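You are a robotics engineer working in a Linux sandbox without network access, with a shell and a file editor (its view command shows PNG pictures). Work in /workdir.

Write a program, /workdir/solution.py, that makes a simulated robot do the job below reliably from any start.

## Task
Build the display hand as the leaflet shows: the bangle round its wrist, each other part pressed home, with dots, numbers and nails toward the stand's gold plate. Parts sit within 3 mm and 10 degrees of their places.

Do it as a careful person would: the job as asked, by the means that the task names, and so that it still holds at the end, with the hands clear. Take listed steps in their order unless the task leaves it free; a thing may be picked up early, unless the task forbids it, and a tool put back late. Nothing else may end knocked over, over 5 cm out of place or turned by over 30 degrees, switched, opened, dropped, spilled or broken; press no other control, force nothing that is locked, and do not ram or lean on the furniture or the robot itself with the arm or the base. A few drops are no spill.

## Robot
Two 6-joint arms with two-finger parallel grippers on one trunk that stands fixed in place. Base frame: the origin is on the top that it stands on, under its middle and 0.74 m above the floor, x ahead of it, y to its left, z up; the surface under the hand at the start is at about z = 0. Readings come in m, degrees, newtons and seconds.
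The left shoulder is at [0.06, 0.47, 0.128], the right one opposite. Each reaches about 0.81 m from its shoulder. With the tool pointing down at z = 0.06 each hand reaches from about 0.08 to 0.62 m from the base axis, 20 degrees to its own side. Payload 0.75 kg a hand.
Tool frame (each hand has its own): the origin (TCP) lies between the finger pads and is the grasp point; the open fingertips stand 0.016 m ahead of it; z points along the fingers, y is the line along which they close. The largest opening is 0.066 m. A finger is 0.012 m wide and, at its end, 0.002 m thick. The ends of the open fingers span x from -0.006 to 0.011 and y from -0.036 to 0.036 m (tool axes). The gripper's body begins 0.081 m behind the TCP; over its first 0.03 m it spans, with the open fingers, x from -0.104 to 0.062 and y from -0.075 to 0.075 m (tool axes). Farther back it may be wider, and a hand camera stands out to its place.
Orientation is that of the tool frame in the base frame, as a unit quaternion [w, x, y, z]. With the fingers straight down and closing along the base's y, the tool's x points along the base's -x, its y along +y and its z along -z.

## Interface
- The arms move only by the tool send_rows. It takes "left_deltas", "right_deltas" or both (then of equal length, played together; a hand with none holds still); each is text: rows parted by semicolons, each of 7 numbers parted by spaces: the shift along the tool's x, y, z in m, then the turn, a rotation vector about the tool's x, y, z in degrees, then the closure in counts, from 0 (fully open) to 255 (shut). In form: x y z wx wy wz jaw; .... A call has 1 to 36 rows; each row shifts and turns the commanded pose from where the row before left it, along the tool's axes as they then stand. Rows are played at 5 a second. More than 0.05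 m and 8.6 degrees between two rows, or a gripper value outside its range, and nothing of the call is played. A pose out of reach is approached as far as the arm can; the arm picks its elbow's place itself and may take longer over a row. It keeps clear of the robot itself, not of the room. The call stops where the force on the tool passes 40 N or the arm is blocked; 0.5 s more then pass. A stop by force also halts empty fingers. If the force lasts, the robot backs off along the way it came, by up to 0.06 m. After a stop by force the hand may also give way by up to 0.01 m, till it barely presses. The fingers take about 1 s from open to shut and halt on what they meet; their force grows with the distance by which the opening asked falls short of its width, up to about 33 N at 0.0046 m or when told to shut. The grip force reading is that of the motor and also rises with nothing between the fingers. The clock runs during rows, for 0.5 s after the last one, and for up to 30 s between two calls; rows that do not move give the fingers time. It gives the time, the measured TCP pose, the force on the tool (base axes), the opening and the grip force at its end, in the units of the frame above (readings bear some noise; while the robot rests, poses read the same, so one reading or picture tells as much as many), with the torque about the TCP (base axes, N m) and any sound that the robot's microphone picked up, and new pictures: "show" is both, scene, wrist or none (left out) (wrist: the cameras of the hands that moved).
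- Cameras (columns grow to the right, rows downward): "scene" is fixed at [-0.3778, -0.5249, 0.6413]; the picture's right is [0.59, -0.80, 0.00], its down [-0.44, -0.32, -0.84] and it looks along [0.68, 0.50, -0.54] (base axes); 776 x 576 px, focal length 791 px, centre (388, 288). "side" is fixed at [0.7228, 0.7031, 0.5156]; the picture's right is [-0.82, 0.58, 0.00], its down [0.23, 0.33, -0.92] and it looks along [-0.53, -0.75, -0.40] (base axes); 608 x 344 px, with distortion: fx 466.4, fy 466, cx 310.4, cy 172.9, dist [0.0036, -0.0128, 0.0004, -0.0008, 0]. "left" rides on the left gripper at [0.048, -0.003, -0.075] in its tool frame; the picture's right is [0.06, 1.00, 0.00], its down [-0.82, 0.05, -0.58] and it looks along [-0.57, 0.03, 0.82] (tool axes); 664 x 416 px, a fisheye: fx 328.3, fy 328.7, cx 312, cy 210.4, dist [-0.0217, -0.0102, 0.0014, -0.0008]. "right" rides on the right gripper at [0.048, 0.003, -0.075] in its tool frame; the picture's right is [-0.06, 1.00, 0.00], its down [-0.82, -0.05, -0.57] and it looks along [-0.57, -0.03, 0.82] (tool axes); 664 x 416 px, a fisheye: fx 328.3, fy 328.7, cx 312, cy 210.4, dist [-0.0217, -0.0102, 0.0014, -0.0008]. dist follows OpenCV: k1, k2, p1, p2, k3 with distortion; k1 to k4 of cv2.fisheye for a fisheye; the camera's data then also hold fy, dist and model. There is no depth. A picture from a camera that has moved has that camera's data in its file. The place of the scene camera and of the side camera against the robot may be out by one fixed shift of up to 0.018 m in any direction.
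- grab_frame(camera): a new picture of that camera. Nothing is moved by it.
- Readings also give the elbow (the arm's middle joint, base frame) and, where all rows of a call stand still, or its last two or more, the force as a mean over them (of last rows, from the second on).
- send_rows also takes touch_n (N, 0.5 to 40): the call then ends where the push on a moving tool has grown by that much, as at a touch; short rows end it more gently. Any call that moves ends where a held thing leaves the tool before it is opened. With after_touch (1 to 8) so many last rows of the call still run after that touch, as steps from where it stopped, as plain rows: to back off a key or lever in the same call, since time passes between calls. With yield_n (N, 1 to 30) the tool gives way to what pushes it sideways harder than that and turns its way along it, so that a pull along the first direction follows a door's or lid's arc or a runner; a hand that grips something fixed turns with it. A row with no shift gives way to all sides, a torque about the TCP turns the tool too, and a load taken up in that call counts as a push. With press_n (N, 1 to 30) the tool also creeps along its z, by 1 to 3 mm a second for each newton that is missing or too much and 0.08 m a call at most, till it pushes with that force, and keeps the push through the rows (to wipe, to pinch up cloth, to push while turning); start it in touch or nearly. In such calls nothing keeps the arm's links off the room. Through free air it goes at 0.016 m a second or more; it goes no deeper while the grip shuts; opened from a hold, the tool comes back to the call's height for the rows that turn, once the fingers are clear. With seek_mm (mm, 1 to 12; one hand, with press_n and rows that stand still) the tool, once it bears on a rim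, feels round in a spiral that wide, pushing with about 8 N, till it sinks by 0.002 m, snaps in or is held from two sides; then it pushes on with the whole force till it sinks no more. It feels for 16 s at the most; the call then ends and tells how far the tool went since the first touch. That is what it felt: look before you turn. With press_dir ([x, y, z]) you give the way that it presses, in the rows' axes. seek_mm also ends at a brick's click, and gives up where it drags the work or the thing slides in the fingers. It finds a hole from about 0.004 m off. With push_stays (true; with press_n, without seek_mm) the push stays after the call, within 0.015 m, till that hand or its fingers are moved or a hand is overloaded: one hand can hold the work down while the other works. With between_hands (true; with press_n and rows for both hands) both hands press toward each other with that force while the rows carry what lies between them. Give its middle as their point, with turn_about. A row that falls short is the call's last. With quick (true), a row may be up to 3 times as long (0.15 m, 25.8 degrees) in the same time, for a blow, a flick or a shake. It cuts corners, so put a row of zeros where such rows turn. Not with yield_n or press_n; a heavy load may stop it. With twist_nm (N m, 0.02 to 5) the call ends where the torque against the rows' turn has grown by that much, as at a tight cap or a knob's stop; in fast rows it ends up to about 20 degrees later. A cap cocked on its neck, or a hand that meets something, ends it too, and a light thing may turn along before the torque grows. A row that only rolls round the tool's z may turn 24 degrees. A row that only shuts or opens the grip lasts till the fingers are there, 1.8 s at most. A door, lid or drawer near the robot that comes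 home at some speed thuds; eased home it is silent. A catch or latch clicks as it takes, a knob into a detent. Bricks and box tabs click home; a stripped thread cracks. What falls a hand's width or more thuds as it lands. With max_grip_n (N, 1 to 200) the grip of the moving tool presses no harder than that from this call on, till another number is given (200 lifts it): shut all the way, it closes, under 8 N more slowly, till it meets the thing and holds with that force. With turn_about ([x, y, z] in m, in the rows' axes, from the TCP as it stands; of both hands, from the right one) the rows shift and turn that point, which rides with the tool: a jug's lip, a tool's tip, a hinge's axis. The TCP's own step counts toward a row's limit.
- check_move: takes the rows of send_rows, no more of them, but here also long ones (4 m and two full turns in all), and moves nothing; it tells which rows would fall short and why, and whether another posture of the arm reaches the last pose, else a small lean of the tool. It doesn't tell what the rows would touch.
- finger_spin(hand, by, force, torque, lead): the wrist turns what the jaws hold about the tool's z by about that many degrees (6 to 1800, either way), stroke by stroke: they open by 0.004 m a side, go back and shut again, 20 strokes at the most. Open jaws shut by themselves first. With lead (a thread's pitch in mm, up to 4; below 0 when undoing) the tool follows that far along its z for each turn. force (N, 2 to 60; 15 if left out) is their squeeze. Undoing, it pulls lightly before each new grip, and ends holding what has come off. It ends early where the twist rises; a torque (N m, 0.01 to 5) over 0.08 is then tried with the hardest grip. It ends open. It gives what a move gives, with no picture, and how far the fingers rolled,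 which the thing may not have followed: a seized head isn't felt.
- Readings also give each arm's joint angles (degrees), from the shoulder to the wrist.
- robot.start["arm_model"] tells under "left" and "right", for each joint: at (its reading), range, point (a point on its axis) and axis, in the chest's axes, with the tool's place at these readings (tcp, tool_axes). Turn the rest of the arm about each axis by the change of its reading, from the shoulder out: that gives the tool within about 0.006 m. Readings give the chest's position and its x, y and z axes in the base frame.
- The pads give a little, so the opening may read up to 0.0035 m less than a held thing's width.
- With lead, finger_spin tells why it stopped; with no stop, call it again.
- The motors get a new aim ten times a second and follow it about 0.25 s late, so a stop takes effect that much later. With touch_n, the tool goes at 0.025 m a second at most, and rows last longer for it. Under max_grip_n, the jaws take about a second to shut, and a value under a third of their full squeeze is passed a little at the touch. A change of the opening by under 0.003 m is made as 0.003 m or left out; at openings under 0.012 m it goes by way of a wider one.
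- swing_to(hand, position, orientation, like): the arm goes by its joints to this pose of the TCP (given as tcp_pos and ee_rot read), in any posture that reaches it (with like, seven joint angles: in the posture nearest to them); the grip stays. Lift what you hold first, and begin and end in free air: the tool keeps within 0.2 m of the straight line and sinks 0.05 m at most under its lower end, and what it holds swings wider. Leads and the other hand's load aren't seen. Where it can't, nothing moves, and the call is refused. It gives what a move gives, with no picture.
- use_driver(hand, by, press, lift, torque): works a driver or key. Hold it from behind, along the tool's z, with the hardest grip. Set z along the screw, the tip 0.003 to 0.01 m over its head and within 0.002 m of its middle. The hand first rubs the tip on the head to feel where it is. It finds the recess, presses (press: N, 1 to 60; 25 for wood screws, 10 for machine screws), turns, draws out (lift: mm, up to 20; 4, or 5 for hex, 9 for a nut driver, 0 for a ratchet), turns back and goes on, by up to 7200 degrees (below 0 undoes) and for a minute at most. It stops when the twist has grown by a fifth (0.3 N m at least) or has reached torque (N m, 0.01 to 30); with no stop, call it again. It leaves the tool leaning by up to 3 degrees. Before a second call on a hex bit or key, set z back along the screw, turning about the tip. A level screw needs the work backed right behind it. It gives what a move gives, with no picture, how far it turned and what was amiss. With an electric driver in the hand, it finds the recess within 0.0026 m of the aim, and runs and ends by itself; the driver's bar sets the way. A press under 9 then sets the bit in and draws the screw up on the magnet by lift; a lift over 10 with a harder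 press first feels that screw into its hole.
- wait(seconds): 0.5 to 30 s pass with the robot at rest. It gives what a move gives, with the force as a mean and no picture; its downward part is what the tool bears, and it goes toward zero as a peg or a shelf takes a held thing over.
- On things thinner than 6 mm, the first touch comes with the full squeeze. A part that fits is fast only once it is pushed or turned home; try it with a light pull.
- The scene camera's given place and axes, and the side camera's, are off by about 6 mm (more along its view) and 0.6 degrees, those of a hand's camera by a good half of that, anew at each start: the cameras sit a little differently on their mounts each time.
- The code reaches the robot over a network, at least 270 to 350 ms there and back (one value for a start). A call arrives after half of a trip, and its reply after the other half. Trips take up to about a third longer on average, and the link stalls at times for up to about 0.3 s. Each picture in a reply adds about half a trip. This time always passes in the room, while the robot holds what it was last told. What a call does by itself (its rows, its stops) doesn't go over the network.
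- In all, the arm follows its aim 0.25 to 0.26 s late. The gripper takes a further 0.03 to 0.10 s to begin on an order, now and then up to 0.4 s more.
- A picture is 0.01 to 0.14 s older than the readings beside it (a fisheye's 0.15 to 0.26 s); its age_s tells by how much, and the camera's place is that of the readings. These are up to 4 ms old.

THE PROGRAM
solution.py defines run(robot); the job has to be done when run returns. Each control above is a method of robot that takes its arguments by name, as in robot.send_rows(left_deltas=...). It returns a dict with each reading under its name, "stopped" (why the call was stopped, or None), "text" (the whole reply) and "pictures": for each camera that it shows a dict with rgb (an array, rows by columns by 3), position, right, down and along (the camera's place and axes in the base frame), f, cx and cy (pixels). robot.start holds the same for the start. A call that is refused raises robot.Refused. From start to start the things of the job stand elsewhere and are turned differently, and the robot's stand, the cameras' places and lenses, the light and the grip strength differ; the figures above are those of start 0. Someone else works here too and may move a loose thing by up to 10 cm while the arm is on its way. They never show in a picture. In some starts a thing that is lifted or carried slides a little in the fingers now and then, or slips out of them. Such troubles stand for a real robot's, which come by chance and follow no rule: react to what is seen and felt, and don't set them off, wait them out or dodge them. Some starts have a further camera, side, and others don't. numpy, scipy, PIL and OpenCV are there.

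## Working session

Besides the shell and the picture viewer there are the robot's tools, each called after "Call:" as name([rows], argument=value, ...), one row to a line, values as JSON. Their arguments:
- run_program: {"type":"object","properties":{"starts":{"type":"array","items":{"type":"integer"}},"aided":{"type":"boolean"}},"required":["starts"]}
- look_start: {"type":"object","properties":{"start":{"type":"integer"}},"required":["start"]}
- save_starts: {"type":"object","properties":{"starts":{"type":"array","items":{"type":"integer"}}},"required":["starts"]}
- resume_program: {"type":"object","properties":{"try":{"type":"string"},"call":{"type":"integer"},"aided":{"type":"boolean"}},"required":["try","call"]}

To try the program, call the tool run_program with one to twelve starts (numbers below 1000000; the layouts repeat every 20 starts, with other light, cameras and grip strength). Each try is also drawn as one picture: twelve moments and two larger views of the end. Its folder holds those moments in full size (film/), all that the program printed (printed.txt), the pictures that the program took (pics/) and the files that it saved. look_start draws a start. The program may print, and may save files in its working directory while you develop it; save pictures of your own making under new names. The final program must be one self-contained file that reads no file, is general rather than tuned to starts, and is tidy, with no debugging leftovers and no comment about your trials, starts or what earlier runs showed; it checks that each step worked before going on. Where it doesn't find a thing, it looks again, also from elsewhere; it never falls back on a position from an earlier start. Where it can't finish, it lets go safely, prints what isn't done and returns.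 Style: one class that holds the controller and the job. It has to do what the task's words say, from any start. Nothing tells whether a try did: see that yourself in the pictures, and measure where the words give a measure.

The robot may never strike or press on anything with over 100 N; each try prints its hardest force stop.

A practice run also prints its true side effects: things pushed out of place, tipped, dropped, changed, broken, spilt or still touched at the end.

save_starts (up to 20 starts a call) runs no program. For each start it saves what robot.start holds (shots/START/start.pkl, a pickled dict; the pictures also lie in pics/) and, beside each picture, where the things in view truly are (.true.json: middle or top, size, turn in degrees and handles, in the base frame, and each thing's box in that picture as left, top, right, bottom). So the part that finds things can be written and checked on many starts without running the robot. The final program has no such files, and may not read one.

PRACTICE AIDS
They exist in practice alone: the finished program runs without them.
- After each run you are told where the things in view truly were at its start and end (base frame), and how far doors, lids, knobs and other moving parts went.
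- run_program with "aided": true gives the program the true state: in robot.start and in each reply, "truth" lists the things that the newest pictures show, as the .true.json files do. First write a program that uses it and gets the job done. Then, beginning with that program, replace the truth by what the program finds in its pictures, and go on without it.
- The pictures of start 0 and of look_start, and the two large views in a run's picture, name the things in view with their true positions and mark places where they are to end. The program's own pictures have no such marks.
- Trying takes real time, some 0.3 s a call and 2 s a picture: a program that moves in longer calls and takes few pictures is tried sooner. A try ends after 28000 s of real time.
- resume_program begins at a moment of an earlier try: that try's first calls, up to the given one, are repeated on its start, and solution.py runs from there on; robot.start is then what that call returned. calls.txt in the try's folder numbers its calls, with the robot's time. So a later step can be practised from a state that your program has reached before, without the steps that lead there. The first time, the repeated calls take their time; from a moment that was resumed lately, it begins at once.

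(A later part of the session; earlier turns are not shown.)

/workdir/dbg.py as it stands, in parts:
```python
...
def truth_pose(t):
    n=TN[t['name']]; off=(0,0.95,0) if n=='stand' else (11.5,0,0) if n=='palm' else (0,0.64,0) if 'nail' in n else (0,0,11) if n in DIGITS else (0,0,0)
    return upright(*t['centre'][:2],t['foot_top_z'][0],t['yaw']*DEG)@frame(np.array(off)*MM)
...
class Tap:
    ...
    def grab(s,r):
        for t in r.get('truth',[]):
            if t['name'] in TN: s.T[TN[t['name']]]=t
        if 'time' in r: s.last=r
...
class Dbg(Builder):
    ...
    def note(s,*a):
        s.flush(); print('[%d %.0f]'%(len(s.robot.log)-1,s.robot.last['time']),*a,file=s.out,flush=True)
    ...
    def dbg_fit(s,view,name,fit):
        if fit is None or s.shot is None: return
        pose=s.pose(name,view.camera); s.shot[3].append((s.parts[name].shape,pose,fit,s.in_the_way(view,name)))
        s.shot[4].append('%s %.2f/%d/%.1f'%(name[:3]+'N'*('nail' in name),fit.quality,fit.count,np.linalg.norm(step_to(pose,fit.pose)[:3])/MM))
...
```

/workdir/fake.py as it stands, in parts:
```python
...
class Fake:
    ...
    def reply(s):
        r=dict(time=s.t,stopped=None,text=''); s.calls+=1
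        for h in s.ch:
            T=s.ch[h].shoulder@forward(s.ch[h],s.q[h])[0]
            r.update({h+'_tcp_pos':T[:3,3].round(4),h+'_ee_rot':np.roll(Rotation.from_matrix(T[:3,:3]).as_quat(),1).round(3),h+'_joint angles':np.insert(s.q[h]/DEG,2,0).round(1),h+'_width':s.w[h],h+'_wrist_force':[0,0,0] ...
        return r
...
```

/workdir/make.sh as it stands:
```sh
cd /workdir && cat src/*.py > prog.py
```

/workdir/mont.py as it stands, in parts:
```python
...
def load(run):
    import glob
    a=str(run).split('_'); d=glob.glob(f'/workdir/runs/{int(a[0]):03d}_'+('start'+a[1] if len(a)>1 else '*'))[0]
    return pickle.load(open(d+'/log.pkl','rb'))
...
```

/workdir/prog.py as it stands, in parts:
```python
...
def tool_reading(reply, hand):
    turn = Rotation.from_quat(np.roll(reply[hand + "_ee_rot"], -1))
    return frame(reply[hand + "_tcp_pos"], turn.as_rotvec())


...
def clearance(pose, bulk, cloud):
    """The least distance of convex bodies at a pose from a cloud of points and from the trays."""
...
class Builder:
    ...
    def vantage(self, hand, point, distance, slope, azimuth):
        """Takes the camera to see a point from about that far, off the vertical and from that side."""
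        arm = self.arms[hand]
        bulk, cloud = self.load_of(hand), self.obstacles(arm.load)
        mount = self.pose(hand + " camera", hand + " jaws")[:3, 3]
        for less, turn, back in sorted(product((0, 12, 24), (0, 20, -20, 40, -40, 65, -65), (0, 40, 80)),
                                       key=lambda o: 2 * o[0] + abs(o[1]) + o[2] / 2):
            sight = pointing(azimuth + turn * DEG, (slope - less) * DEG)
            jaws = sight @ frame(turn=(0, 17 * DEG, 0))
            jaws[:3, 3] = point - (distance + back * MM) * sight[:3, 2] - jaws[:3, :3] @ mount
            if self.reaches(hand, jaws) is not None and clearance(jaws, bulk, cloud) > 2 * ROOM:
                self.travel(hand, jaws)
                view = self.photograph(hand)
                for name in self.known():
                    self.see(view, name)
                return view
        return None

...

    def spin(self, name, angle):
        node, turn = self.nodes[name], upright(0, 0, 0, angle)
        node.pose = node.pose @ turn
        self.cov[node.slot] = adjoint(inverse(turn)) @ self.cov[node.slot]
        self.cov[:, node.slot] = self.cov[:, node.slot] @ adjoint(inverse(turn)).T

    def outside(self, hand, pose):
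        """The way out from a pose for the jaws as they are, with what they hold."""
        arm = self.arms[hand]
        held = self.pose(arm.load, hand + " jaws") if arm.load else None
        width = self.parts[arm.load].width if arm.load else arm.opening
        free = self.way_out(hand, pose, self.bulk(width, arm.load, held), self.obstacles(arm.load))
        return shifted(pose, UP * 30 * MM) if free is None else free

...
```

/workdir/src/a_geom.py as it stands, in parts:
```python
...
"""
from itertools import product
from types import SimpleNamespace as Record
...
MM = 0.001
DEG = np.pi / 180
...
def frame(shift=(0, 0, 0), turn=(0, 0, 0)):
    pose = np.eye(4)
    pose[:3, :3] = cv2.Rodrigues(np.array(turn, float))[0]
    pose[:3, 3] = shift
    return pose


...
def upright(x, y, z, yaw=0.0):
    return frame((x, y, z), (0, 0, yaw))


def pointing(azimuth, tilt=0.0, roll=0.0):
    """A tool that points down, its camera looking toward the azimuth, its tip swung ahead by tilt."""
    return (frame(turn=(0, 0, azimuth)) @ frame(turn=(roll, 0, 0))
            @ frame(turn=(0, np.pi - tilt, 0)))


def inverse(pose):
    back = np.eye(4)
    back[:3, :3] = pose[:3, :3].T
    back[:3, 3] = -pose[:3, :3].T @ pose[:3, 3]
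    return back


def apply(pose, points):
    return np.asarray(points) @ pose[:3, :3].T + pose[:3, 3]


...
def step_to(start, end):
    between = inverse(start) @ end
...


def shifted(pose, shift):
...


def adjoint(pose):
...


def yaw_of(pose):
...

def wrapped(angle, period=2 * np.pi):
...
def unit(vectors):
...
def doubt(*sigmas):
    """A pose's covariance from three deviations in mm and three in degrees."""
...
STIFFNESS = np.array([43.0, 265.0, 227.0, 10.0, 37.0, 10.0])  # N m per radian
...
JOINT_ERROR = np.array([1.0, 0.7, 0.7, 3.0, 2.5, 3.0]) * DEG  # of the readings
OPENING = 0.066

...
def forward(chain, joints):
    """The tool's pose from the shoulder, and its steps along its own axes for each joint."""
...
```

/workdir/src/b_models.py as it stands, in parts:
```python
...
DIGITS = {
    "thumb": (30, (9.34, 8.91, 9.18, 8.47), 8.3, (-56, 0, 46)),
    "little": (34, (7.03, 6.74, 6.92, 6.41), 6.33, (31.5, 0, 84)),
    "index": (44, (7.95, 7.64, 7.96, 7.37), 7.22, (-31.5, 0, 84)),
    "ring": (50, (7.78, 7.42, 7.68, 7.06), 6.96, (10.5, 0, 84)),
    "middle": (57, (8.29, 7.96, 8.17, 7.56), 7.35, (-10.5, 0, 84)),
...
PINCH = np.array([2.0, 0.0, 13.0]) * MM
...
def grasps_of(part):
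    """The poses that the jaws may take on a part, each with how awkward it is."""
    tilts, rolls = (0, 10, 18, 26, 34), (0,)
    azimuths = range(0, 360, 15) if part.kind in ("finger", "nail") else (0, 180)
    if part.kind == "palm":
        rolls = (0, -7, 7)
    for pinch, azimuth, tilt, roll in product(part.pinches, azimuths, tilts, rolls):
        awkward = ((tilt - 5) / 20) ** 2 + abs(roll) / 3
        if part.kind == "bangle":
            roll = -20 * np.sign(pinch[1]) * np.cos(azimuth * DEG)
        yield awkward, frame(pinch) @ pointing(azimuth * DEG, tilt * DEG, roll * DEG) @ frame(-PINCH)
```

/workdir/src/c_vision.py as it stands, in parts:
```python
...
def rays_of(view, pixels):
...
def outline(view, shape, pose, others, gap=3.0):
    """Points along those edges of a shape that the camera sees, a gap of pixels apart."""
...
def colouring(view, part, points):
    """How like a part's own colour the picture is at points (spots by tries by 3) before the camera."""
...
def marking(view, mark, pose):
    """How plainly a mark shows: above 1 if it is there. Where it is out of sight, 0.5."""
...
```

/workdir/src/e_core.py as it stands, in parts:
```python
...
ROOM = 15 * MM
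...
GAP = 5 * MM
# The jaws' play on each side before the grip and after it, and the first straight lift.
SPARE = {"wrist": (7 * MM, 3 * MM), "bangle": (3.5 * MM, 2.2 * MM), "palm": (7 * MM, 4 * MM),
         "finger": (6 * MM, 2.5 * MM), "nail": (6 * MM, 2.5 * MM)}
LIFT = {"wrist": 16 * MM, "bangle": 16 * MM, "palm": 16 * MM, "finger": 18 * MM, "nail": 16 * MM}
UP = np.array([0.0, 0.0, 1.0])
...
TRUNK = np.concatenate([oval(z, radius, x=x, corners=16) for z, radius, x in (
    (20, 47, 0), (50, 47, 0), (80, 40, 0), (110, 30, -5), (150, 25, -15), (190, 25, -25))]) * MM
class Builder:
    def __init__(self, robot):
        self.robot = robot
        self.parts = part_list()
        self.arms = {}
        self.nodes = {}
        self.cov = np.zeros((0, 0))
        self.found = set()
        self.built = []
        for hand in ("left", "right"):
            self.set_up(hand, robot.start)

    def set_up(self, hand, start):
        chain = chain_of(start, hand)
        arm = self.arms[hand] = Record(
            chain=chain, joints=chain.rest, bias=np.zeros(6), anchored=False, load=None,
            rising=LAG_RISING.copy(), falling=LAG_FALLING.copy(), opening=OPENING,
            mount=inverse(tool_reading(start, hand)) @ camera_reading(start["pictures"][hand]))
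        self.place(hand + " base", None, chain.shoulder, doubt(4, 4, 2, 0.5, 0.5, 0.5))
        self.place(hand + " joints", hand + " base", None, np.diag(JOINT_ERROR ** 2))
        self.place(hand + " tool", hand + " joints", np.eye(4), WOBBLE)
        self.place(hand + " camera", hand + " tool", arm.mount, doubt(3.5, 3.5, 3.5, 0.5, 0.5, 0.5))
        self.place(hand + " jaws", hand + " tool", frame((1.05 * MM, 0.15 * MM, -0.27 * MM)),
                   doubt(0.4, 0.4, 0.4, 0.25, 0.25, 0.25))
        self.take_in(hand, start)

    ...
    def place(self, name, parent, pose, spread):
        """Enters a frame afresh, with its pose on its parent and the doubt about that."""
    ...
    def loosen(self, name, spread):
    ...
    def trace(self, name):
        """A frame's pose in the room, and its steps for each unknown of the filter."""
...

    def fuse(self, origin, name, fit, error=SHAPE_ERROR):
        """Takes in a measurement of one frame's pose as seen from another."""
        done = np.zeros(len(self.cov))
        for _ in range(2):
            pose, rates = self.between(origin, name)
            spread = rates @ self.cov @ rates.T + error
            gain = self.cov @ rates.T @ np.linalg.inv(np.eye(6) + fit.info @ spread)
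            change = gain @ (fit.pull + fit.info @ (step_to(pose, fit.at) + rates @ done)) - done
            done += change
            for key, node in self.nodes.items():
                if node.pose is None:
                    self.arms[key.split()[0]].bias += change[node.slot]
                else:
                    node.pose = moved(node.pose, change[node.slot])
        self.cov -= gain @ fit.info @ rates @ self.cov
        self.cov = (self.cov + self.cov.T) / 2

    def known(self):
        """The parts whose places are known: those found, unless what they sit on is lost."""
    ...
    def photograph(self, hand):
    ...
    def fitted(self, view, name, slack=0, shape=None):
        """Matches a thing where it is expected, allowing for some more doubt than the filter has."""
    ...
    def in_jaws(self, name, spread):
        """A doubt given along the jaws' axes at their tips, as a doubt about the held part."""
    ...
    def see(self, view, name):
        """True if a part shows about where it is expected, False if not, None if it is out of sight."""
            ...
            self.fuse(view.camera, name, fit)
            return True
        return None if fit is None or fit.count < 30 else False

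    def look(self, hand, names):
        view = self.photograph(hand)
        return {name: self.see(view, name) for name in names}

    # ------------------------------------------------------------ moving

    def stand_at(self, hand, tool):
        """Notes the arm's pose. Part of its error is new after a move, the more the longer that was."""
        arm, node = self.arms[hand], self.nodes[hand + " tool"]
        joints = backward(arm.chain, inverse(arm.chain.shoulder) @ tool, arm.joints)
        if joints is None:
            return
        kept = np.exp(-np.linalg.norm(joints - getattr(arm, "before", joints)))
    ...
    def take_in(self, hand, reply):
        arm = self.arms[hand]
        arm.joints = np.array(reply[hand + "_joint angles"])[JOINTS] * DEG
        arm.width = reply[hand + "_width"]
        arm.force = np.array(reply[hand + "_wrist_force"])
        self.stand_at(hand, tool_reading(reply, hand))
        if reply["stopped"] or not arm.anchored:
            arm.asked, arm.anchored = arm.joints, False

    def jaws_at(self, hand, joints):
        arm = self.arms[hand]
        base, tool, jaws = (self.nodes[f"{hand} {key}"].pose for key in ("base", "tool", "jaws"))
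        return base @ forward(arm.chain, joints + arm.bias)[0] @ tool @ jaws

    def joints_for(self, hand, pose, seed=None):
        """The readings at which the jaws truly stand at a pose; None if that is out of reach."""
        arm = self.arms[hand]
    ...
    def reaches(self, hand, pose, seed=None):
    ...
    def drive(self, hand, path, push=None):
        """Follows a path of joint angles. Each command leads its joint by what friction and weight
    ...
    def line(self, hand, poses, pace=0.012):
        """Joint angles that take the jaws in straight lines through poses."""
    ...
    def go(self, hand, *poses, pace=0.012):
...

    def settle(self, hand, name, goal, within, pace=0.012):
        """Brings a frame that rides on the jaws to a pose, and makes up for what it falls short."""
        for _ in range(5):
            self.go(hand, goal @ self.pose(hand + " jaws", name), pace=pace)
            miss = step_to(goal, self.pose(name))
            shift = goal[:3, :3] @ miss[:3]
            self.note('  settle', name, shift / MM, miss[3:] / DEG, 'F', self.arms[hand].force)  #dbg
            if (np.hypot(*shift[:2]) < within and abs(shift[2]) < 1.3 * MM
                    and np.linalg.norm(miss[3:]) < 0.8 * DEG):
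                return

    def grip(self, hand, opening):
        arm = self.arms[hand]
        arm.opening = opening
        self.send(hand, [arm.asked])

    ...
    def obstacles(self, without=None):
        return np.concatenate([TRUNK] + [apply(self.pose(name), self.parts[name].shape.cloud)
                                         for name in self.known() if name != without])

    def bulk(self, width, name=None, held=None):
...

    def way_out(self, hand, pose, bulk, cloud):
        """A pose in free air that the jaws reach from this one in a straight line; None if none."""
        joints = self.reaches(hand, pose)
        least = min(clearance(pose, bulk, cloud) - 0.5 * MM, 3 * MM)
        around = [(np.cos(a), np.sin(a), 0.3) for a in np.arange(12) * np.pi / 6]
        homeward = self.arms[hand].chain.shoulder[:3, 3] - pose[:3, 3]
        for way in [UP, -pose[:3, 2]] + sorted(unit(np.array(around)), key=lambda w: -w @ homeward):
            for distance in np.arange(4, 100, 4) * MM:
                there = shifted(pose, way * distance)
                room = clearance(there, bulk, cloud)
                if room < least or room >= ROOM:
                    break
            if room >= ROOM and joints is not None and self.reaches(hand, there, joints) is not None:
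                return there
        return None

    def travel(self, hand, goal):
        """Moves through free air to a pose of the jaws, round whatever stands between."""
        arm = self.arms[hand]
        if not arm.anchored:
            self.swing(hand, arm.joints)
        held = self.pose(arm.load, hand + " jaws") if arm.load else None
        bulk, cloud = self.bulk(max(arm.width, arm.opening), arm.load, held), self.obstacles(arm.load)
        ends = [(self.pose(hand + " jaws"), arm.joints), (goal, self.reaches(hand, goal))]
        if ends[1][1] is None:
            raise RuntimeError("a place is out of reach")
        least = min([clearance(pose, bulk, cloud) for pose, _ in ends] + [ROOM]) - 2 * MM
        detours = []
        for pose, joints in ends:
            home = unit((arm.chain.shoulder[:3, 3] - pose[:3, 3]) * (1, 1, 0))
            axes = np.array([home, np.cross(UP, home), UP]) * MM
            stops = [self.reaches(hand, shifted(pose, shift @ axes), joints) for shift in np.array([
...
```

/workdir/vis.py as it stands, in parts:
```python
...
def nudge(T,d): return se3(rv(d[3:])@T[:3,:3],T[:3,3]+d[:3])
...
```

```bash
cd /workdir && cp -r src src_old && python - <<'EOF'
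import re
p='src/e_core.py'; s=open(p).read()
s=s.replace('''        self.found = set()
        self.built = []
''','''        self.found = set()
        self.last_seen = {}
        self.built = []
''')
s=s.replace('''    def fuse(self, origin''','''    def spin(self, name, angle):
        """Turns the frame of a thing that looks alike both ways about its own z."""
        node, turn = self.nodes[name], upright(0, 0, 0, angle)
        node.pose = node.pose @ turn
        self.cov[node.slot] = adjoint(inverse(turn)) @ self.cov[node.slot]
        self.cov[:, node.slot] = self.cov[:, node.slot] @ adjoint(inverse(turn)).T

    def fuse(self, origin''')
s=s.replace('''        arm.force = np.array(reply[hand + "_wrist_force"])
        self.stand_at(hand, tool_reading(reply, hand))
        if reply["stopped"] or not arm.anchored:
            arm.asked, arm.anchored = arm.joints, False
''','''        arm.force = np.array(reply[hand + "_wrist_force"])
        arm.snapped |= "snap" in (reply.get("heard") or "")
        self.stand_at(hand, tool_reading(reply, hand))
        if reply["stopped"] or not arm.anchored:
            arm.asked, arm.anchored = arm.joints, False
        if reply["stopped"] or reply.get("heard"): self.note('  !', reply["stopped"], reply.get("heard"), 'F', arm.force, 'w %.1f' % (arm.width / MM))  #dbg
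        if arm.load and arm.opening == 0 and arm.width < 0.4 * self.parts[arm.load].width:
            self.last_seen[arm.load] = self.pose(arm.load)
            self.found.remove(arm.load)
            arm.load = None
            raise RuntimeError("it slipped out of the jaws")
''')
s=s.replace("anchored=False, load=None,","anchored=False, load=None, snapped=False,")
a=s.index("    def settle("); b=s.index("    def grip(")
s=s[:a]+'''    def nudge(self, hand, name, goal):
        """Makes up for what a frame on the jaws falls short sideways. Shoulder and elbow stick and
        slip in steps of millimetres, so only the light joints take part."""
        arm, weights = self.arms[hand], 1 / np.sqrt(np.diag(doubt(0.2, 0.2, 3, 1, 1, 0.8)))
        for _ in range(4):
            pose, rates = self.trace(name)
            miss = step_to(pose, goal)
            self.note('  miss', name, miss / U, 'F', arm.force)  #dbg
            if np.hypot(*miss[:2]) < 0.45 * MM and np.abs(miss[3:]).max() < 1.2 * DEG:
                return
            rates = rates[:, self.nodes[hand + " joints"].slot] * LIGHT
            change = np.linalg.lstsq(rates * weights[:, None], miss * weights, rcond=None)[0]
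            if not self.drive(hand, [arm.joints + change * (np.abs(change) > 0.04 * DEG)]):
                raise RuntimeError("the hand met something")

    def settle(self, hand, name, goal):
        """Brings a frame that rides on the jaws to a pose."""
        for _ in range(3):
            miss = step_to(self.pose(name), goal)
            if np.linalg.norm(miss[:2]) < 2 * MM and abs(miss[2]) < 1.7 * MM and (
                    np.abs(miss[3:]).max() < 1.5 * DEG):
                break
            self.go(hand, goal @ self.pose(hand + " jaws", name))
        self.nudge(hand, name, goal)

'''+s[b:]
s=s.replace('''        return np.concatenate([TRUNK] + [apply(self.pose(name), self.parts[name].shape.cloud)
                                         for name in self.known() if name != without])
''','''        """Points on the robot's trunk and on all parts; a lost one counts where it was last seen."""
        self.last_seen.update({name: self.pose(name) for name in self.known()})
        return np.concatenate([TRUNK] + [apply(pose, self.parts[name].shape.cloud)
                                         for name, pose in self.last_seen.items() if name != without])
''')
s=s.replace('''    def way_out(''','''    def load_of(self, hand, width):
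        """The same for a hand as it is: with what it holds, or else with the jaws at a width."""
        name = self.arms[hand].load
        if name is None:
            return self.bulk(width)
        return self.bulk(self.parts[name].width, name, self.pose(name, hand + " jaws"))

    def way_out(''')
s=s.replace('''        held = self.pose(arm.load, hand + " jaws") if arm.load else None
        bulk, cloud = self.bulk(max(arm.width, arm.opening), arm.load, held), self.obstacles(arm.load)
''','''        bulk, cloud = self.load_of(hand, max(arm.width, arm.opening)), self.obstacles(arm.load)
''')
s=s.replace('''    def travel(self''','''    def outside(self, hand, pose):
        """The way out from a pose for the jaws as they are."""
        arm = self.arms[hand]
        free = self.way_out(hand, pose, self.load_of(hand, arm.opening), self.obstacles(arm.load))
        return shifted(pose, UP * 30 * MM) if free is None else free

    def travel(self''')
a=s.index("    def look(self"); b=s.index("    # ------------------------------------------------------------ moving")
s=s[:a]+'''    def look(self, hand, *needed):
        """Updates all that a hand's camera sees. A needed part that isn't there counts as lost."""
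        view = self.photograph(hand)
        for name in self.known():
            if self.see(view, name) is False and name in needed:
                self.found.remove(name)
                raise RuntimeError(f"the {name} is not where it was")
        return view

'''+s[b:]
open(p,'w').write(s)
p='src/a_geom.py'; s=open(p).read()
s=s.replace("OPENING = 0.066","LIGHT = np.array([1, 0, 0, 1, 1, 1])  # the joints that bear little weight\nOPENING = 0.066")
open(p,'w').write(s)
EOF
cat > src/f_find.py <<'EOF'

    # ------------------------------------------------------------ finding

    def vantage(self, hand, point, distance, slope, azimuth):
        """Takes the camera to see a point from about that far, off the vertical and from that side."""
        arm = self.arms[hand]
        bulk, cloud = self.load_of(hand, OPENING), self.obstacles(arm.load)
        mount = self.pose(hand + " camera", hand + " jaws")[:3, 3]
        for less, turn, back in sorted(product((0, 12, 24), (0, 20, -20, 40, -40, 65, -65), (0, 40, 80)),
                                       key=lambda o: 2 * o[0] + abs(o[1]) + o[2] / 2):
            sight = pointing(azimuth + turn * DEG, (slope - less) * DEG)
            jaws = sight @ frame(turn=(0, 17 * DEG, 0))
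            jaws[:3, 3] = point - (distance + back * MM) * sight[:3, 2] - jaws[:3, :3] @ mount
            if self.reaches(hand, jaws) is not None and clearance(jaws, bulk, cloud) > 2 * ROOM:
                self.travel(hand, jaws)
                self.note('vantage', hand, point / MM, distance, slope - less, '%.0f' % (azimuth / DEG + turn), back)  #dbg
                return self.look(hand)
        return None

    def candidates(self, view, name, centre, radius):
        """Where a part may be in a picture: each place with its fit and a score."""
        part, camera, options = self.parts[name], self.pose(view.camera), []
        for pose in scan(view, camera, part, rests_of(part), centre, radius, 7 if name in DIGITS else 3):
            for doubts in ((3, 3, 1.5, 0.3, 0.3, 10), (1, 1, 1.5, 0.3, 0.3, 6)):
                self.place(name, None, pose, doubt(*doubts))
                fit = self.fitted(view, name)
                if fit is None or fit.quality < 0.45:
                    break
                pose = camera @ fit.pose
                pose = upright(*pose[:2, 3], part.floor, yaw_of(pose))
            else:
                colour = colouring(view, part, apply(fit.pose, part.spots)[:, None])[0]
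                options.append(Record(name=name, fit=fit, pose=pose,
                                      score=fit.quality * min(1, colour + 0.3)))
        return options

    def discover(self, view, names, centre, radius):
        """Gives each part its own place among those in a picture. Returns the parts that got one."""
        taken = [self.pose(name)[:3, 3] for name in self.known() if name not in self.built]
        places, best = [], {}
        for name in names:
            for option in self.candidates(view, name, centre, radius):
                here = option.pose[:3, 3]
                if option.score > 0.4 and all(np.linalg.norm(here - other) > 14 * MM for other in taken):
                    if all(np.linalg.norm(here - other) > 16 * MM for other in places):
                        places.append(here)
                    key = names.index(name), np.linalg.norm(places - here, axis=1).argmin()
                    best[key] = max(option, best.get(key, option), key=lambda o: o.score)
        scores = np.zeros((len(names), len(places)))
        for key, option in best.items():
            scores[key] = option.score
        self.note('  scores', [n[:3] for n in names], (scores * 100).astype(int).tolist())  #dbg
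        chosen = [best[key] for key in zip(*linear_sum_assignment(-scores)) if scores[key] > 0.6]
        for option in chosen:
            self.place(option.name, None, option.pose, doubt(30, 30, 1.5, 0.3, 0.3, 10))
            self.fuse(view.camera, option.name, option.fit)
            self.last_seen[option.name] = self.pose(option.name)
            self.dbg_fit(view, option.name, option.fit)  #dbg
        return [option.name for option in chosen]

    def line_up(self, view, names):
        """Small parts that stand in a row face across it, which tells their turn best."""
        kind = self.parts[names[0]].kind
        mates = names + [name for name in self.known()
                         if self.parts[name].kind == kind and self.nodes[name].parent is None]
        spots = np.array([self.pose(name)[:2, 3] for name in mates])
        rows = [np.abs((spots - a) @ (unit(b - a)[::-1] * (1, -1))) < 2.5 * MM
                for a, b in combinations(spots, 2)]
        row = max(rows, key=np.sum, default=[])
        if np.sum(row) < 3:
            return
        along = np.linalg.svd(spots[row] - spots[row].mean(0))[2][0]
        for name in np.array(names)[row[:len(names)]]:
            turn = wrapped(np.arctan2(along[1], along[0]) - yaw_of(self.pose(name)), np.pi)
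            self.note('  row', name, '%.0f' % (turn / DEG))  #dbg
            if kind == "finger" or abs(turn) < 25 * DEG:
                self.loosen(name, doubt(0, 0, 0, 0, 0, 40))
                self.fuse(view.camera, name, Record(
                    at=self.pose(name, view.camera) @ upright(0, 0, 0, turn), pull=np.zeros(6),
                    info=np.diag([0, 0, 0, 0, 0, 1 / DEG ** 2])))

    def turn_to_front(self, view, name):
        """Settles by its mark which way round a part stands. False if the mark doesn't show."""
        mark, pose = self.parts[name].mark, self.pose(name, view.camera)
        if mark is None:
            return True
        front, back = (marking(view, mark, pose @ upright(0, 0, 0, turn)) for turn in (0, np.pi))
        self.note('  marks', name, '%.1f %.1f' % (front, back))  #dbg
        if back > front:
            self.spin(name, np.pi)
        return max(front, back) > max(1, 1.5 * min(front, back))

    def inspect(self, hand, names, glimpsed):
        """Looks at parts of one kind from near by, from side to side till all show their fronts."""
        centre = np.mean([self.last_seen[name][:3, 3] for name in glimpsed], 0)
        outward = centre - (self.arms[hand].chain.shoulder[:3, 3] if names == ["stand"] else 0)
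        azimuth = np.arctan2(outward[1], outward[0]) / (1 if names == ["stand"] else 3)
        for turn in (0, 50, -50, 100, -100):
            view = self.vantage(hand, centre + UP * 20 * MM, 0.22, 42, azimuth + turn * DEG)
            seen = self.discover(view, names, centre, 0.11) if view else []
            if len(seen) < len(glimpsed) and turn != -100:
                continue
            if seen:
                self.line_up(view, seen)
            fronts = [self.turn_to_front(view, name) for name in seen]
            if all(fronts) or turn == -100:
                self.found.update(seen)
                return

    def locate(self, hand, name, others=()):
        """Searches from high up for a part, and on the way for others: where it is likely first."""
        side = 1 if hand == "left" else -1
        usual = (0.23, 0, 0) if name == "stand" else (0.27, 0.25 * side, 0)
        start = self.last_seen[name][:3, 3] * (1, 1, 0) if name in self.last_seen else np.array(usual)
        around = [(0.13 * np.cos(a), 0.13 * np.sin(a), 0) for a in np.arange(6) * np.pi / 3]
        for spot in start + np.array([(0, 0, 0)] + around):
            if name in self.found:
                return
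            outward = spot - self.arms[hand].chain.shoulder[:3, 3]
            view = self.vantage(hand, spot, 0.34, 22, np.arctan2(outward[1], outward[0] + 0.1))
            missing = [other for other in self.parts
                       if other in (name, *others) and other not in self.found]
            glimpsed = self.discover(view, missing, spot, 0.17) if view else []
            for kind in dict.fromkeys(self.parts[other].kind for other in glimpsed):
                self.inspect(hand, *([other for other in group if self.parts[other].kind == kind]
                                     for group in (missing, glimpsed)))
        if name not in self.found:
            raise RuntimeError(f"the {name} is nowhere to be seen")
EOF
cat > src/f_job.py <<'EOF'

    # ------------------------------------------------------------ fitting one part

    def seat(self, name, above=0.0):
        part = self.parts[name]
        return self.pose(part.host) @ part.seat @ frame(UP * above)

    def bend(self, hand, joints, point):
        """What the joint commands must lead by for each newton of push straight down at a point."""
        arm = self.arms[hand]
        tool, rates = forward(arm.chain, joints + arm.bias)
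        tool = self.nodes[hand + " base"].pose @ tool
        spot = inverse(tool) @ frame(point)
        return -(adjoint(inverse(spot)) @ rates)[2] / STIFFNESS

    def plan(self, hand, name):
        """Chooses a grasp that reaches the part and its seat and leaves room for the jaws at both."""
        part = self.parts[name]
        wide, loose = (self.bulk(part.width + 2 * spare) for spare in SPARE[part.kind])
        seat, hover = self.seat(name), self.seat(name, part.depth + GAP)
        now, rest = self.obstacles(), self.obstacles(name)
        after = np.r_[rest, apply(seat, part.shape.cloud)]
        options = []
        for awkward, grasp in grasps_of(part):
            joints = self.reaches(hand, hover @ grasp)
            if joints is None or self.reaches(hand, seat @ grasp, joints) is None:
                continue
            room = min(clearance(seat @ grasp, loose, rest), clearance(hover @ grasp, loose, rest))
            awkward += (np.sum((30 * self.bend(hand, joints, hover[:3, 3]) / (5 * DEG)) ** 2)
                        + max(0, 50 - joints[2] / DEG) ** 2 / 150 + max(0, 5 - room / MM) ** 2 / 4
                        + (joints[5] / (170 * DEG)) ** 2)
            for spin in np.arange(4 if part.kind == "bangle" else 1) * np.pi / 2:
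                options += [(awkward, spin, grasp)] * int(room > 0.5 * MM)
        for awkward, spin, grasp in sorted(options, key=lambda option: option[:2]):
            here = self.pose(name) @ upright(0, 0, 0, spin)
            held = self.bulk(part.width, name, inverse(grasp))
            legs = ((here @ grasp, wide, now), (shifted(here, UP * LIFT) @ grasp, held, rest),
                    (hover @ grasp, held, rest), (seat @ grasp, loose, after))
            if (clearance(here @ grasp, wide, rest) > 1 * MM
                    and all(self.way_out(hand, *leg) is not None for leg in legs)):
                self.spin(name, spin)
                self.note('plan', name, 'cost %.2f' % awkward, 'spin', spin, 'at', grasp[:3, 3] / MM, 'z', grasp[:3, 2], 'y', grasp[:3, 1], 'q', self.reaches(hand, hover @ grasp) / DEG)  #dbg
                return grasp
        raise RuntimeError("no grasp reaches both the part and its seat")

    def take(self, hand, name, grasp):
        """Approaches a part, looks at it once more and shuts the jaws on it."""
        part, arm, jaws = self.parts[name], self.arms[hand], hand + " jaws"
        arm.opening = part.width + 2 * SPARE[part.kind][0]
        entry = inverse(self.pose(name)) @ self.outside(hand, self.pose(name) @ grasp)
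        self.travel(hand, self.pose(name) @ entry)
        self.look(hand, name)
        self.go(hand, self.pose(name) @ entry, self.pose(name) @ shifted(grasp, UP * 2.5 * MM))
        self.settle(hand, jaws, self.pose(name) @ grasp)
        self.grip(hand, 0.0)
        self.note('gripped', '%.1f' % (arm.width / MM), 'want %.1f' % (part.width / MM), 'F', arm.force, step_to(grasp, self.pose(jaws, name)) / U)  #dbg
        if not -3.5 * MM < arm.width - part.width < 2.5 * MM:
            self.found.remove(name)
            raise RuntimeError("the jaws missed it")
        held = self.pose(name, jaws)
        held[1, 3] -= (held @ grasp @ frame(PINCH))[1, 3]
        arm.load = name
        self.place(name, jaws, held, np.zeros((6, 6)))
        self.loosen(name, self.in_jaws(name, doubt(0.7, 0.3, 0.9, 5 if name == "bangle" else 0.8, 1.5, 1)))

    def pick(self, hand, name):
        self.take(hand, name, self.plan(hand, name))
        lifted = shifted(self.pose(hand + " jaws"), UP * LIFT)
        self.go(hand, lifted, self.outside(hand, lifted))
        self.look(hand)

    def showing_pose(self, hand, name, entry):
        """A pose near the entry from which the camera sees much of the held part and of its host."""
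        arm, host = self.arms[hand], self.parts[name].host
        bulk, cloud = self.load_of(hand, 0), self.obstacles(name)
        mount, held = (self.pose(key, hand + " jaws") for key in (hand + " camera", name))

        def worth(pose):
            if self.reaches(hand, pose) is None or clearance(pose, bulk, cloud) < ROOM:
                return -1
            back = inverse(pose @ mount)
            scene = {key: (self.parts[key].shape, back @ self.pose(key)) for key in ["stand"] + self.built}
            scene[name] = (self.parts[name].shape, back @ pose @ held)
            return np.prod([10 + len(outline(arm.view, *scene[key], [scene[other] for other in scene
                                                                     if other != key]).cue)
                            for key in (name, host)])

        return max([entry] + [shifted(entry, (0.03 * np.cos(a), 0.03 * np.sin(a), 0.005))
                              for a in np.arange(8) * np.pi / 4], key=worth)

    def entry(self, hand, name):
        hover = self.seat(name, self.parts[name].depth + GAP)
        return self.outside(hand, hover @ self.pose(hand + " jaws", name))

    def check_hold(self, hand, name):
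        """Looks at the held part and at the work, either of which may have shifted a little."""
        self.loosen("stand", doubt(0.4, 0.4, 0, 0, 0, 0.3))
        self.loosen(name, self.in_jaws(name, doubt(0.4, 0.1, 0.4, 0.3, 0.8, 0.4)))
        self.look(hand, "stand")

    def bring(self, hand, name):
        self.travel(hand, self.showing_pose(hand, name, self.entry(hand, name)))
        self.check_hold(hand, name)
        self.travel(hand, self.entry(hand, name))

    def aim(self, hand, name, aside=(0, 0)):
        """Holds a part just over its seat, or a little aside of it."""
        depth = self.parts[name].depth
        self.go(hand, self.seat(name, depth + GAP) @ self.pose(hand + " jaws", name))
        self.check_hold(hand, name)
        self.settle(hand, name, self.seat(name, depth + GAP / 2) @ frame((*aside, 0)))

    def proud(self, name):
        """How far the held part still stands off its seat."""
        return (inverse(self.seat(name)) @ self.pose(name))[2, 3]

    def press(self, hand, name, above, force, aside=(0, 0)):
        goal = self.seat(name, above) @ frame((*aside, 0))
        path = self.line(hand, [goal @ self.pose(hand + " jaws", name)], 0.004)
        self.drive(hand, path, force * self.bend(hand, path[-1], goal[:3, 3]))
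        self.note('  press to %.1f with %d' % (above / MM, force), step_to(self.seat(name), self.pose(name)) / U, 'F', self.arms[hand].force, 'w %.1f' % (self.arms[hand].width / MM))  #dbg

    def insert(self, hand, name):
        """Pushes a part home, harder and harder till it snaps. On a rim it lifts and aims anew."""
        arm, depth = self.arms[hand], self.parts[name].depth
        arm.snapped = False
        for aside in np.array([(0, 0), (0, 0), (0, 1), (0, -1), (1, 0), (-1, 0)]) * 0.9 * MM:
            self.aim(hand, name, aside)
            for force in (0, 0, 0, 8, 14, 20, 26, 32):
                self.press(hand, name, max(self.proud(name) - 6 * MM, -0.5 * MM), force, aside)
                on_rim = force >= 14 and self.proud(name) > depth - 2.5 * MM
                if arm.snapped or on_rim:
                    break
            self.press(hand, name, self.proud(name), 0, aside)
            if arm.snapped or not on_rim:
                return
        raise RuntimeError("it does not go onto its seat")

    def lower(self, hand, name):
        """Threads the bangle over the wrist and sets it down on the stand."""
        self.aim(hand, name)
        self.settle(hand, name, self.seat(name, 43 * MM))
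        for above in (25, 10):
            self.press(hand, name, above * MM, 0)
        self.check_hold(hand, name)
        self.settle(hand, name, self.seat(name, 4 * MM))
        self.press(hand, name, 0.5 * MM, 0)

    def release(self, hand, name):
        """Lets go of a part on its seat, draws back and looks how it sits."""
        part, arm = self.parts[name], self.arms[hand]
        self.grip(hand, part.width + 2 * SPARE[part.kind][1])
        arm.load = None
        spread = doubt(2, 2, 1, 2, 2, 1) if name == "bangle" else doubt(0.3, 0.3, 1, 0.5, 0.5, 1.5)
        self.place(name, part.host, part.seat, spread)
        self.loosen("stand", doubt(1.5, 1.5, 0, 0, 0, 1.5))
        self.built.append(name)
        self.go(hand, self.outside(hand, self.pose(hand + " jaws")))
        self.look(hand)
        self.note('seated', name, step_to(self.seat(name), self.pose(name)) / U, arm.snapped)  #dbg
EOF
cat > src/g_main.py <<'EOF'

    # ------------------------------------------------------------ the whole job

    def back_off(self, hand):
        """Opens empty jaws a little and takes the hand into free air."""
        arm = self.arms[hand]
        if arm.load is None and arm.opening == 0:
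            self.grip(hand, arm.width + 8 * MM)
        self.go(hand, self.outside(hand, self.pose(hand + " jaws")))

    def fit(self, hand, name, mates):
        """Fits one part. After a mishap it goes on from wherever things then are."""
        arm = self.arms[hand]
        for attempt in range(5):
            try:
                self.note('=====', name, attempt)  #dbg
                if attempt:
                    self.back_off(hand)
                self.locate(hand, "stand")
                self.locate(hand, name, [mate for mate in mates if mate not in self.built])
                if arm.load is None:
                    self.pick(hand, name)
                self.bring(hand, name)
                (self.lower if name == "bangle" else self.insert)(hand, name)
                self.release(hand, name)
                return True
            except (RuntimeError, self.robot.Refused) as trouble:
                print(f"{name}: {trouble}")
                self.note('TROUBLE', name, trouble)  #dbg
        return False

    def park(self, hand):
        side = 1 if hand == "left" else -1
        self.travel(hand, frame((0.25, 0.31 * side, 0.22)) @ pointing(-30 * side * DEG))

    def build(self):
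        steps = list(self.parts)[1:]
        self.park("right")
        for hand, names in (("left", steps[:3]), ("right", steps[3:])):
            if self.built:
                self.vantage(hand, self.pose("wrist")[:3, 3] + UP * 0.04, 0.3, 30, 55 * DEG)
            done = all(self.fit(hand, name, names) for name in names)
            self.park(hand)
            if not done:
                print("Not fitted:", ", ".join(name for name in steps if name not in self.built))
                return


def run(robot):
    Builder(robot).build()
EOF
python - <<'EOF'
p='/workdir/src/e_core.py'; s=open(p).read()
import re
s=re.sub(r'LIFT = \{.*\}\n','LIFT = 17 * MM\n',s)
s=s.replace("# The jaws' play on each side before the grip and after it, and the first straight lift.","# The jaws' play on each side before the grip and after it.")
open(p,'w').write(s)
p='/workdir/src/a_geom.py'; s=open(p).read()
s=s.replace("from itertools import product","from itertools import combinations, product")
open(p,'w').write(s)
p='/workdir/src/b_models.py'; s=open(p).read()
s=s.replace('''    for pinch, azimuth, tilt, roll in product(part.pinches, azimuths, tilts, rolls):
        awkward = ((tilt - 5) / 20) ** 2 + abs(roll) / 3
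''','''    for pinch, azimuth, tilt, roll in product(part.pinches, azimuths, tilts, rolls):
        awkward = ((tilt - 5) / 20) ** 2 + abs(roll) / 3 + (pinch[2] - part.pinches[0, 2]) / (5 * MM)
''')
open(p,'w').write(s)
EOF
sh make.sh
cat > t12.py <<'EOF'
import pickle,glob,sys,time; from dbg import *
for d in sorted(glob.glob('runs/008_*'))[eval(sys.argv[1])]:
    L=pickle.load(open(d+'/log.pkl','rb'))
    class R:
        start=L[0][2]; Refused=Exception
        def grab_frame(s,camera): return s.r
    rb=R(); b=Dbg(rb,save=False); b.flush=lambda:None
    for k,a,r in L: b.robot.grab(r)
    T={n:truth_pose(t) for n,t in b.robot.T.items()}
    notes=[]; b.note=lambda *a:notes.append(' '.join(map(str,a)))
    for i,(k,a,r) in enumerate(L[1:],1):
        if k!='grab_frame': b.take_in(a.get('hand') or ('left' if 'left_deltas' in a else 'right'),r); continue
        names={5:['wrist','bangle','palm'],7:['stand'],9:['wrist','bangle','palm'],12:[],14:list(b.parts)[4:],16:list(DIGITS)}[i]
        b.found-=set(names); rb.r=r; v=b.look(a['camera']); notes.clear()
        cam=b.pose(v.camera); ray=cam[:3,:3]@rays_of(v,(312,100)); c=cam[:3,3]-ray*cam[2,3]/ray[2]; t=time.time()
        seen=b.discover(v,names,c,0.16 if i not in(9,16) else 0.12)
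        if i==16: b.line_up(v,seen)
        ok=[n for n in seen if b.turn_to_front(v,n)]; b.found|=set(seen)
        out=[]
        for n in names:
            if n not in b.found: out.append(n+' MISSING'); continue
            e=step_to(T[n],b.pose(n))/U; 
            if i in(7,9,16) and n not in ok: out.append(n+' unmarked')
            if np.hypot(*e[:2])>(15 if i in(9,16) else 30) or abs(e[5])>4 and n!='bangle' and i in(7,9,16): out.append('%s off %.0f %.0f'%(n,np.hypot(*e[:2]),e[5]))
        if out: print(d[-3:],i,'%.0fs'%(time.time()-t),'; '.join(out),[n[8:] for n in notes if 'marks' in n and i in (7,9,16)])
EOF
(timeout 560 python t12.py 'slice(0,5)' > v/a.txt 2>&1 &) ; timeout 560 python t12.py 'slice(5,10)'; sleep 5; cat v/a.txt
```

```text
109 7 1s stand unmarked; stand off 6 -178 ['stand -0.6 0.0']
109 14 3s index nail MISSING []
111 14 3s middle MISSING; thumb nail MISSING []
117 14 3s middle MISSING; ring nail MISSING []
100 14 3s little nail MISSING; index nail MISSING; ring nail MISSING []
104 7 1s stand unmarked; stand off 9 179 ['stand -0.3 0.0']
104 14 3s index nail MISSING []
```

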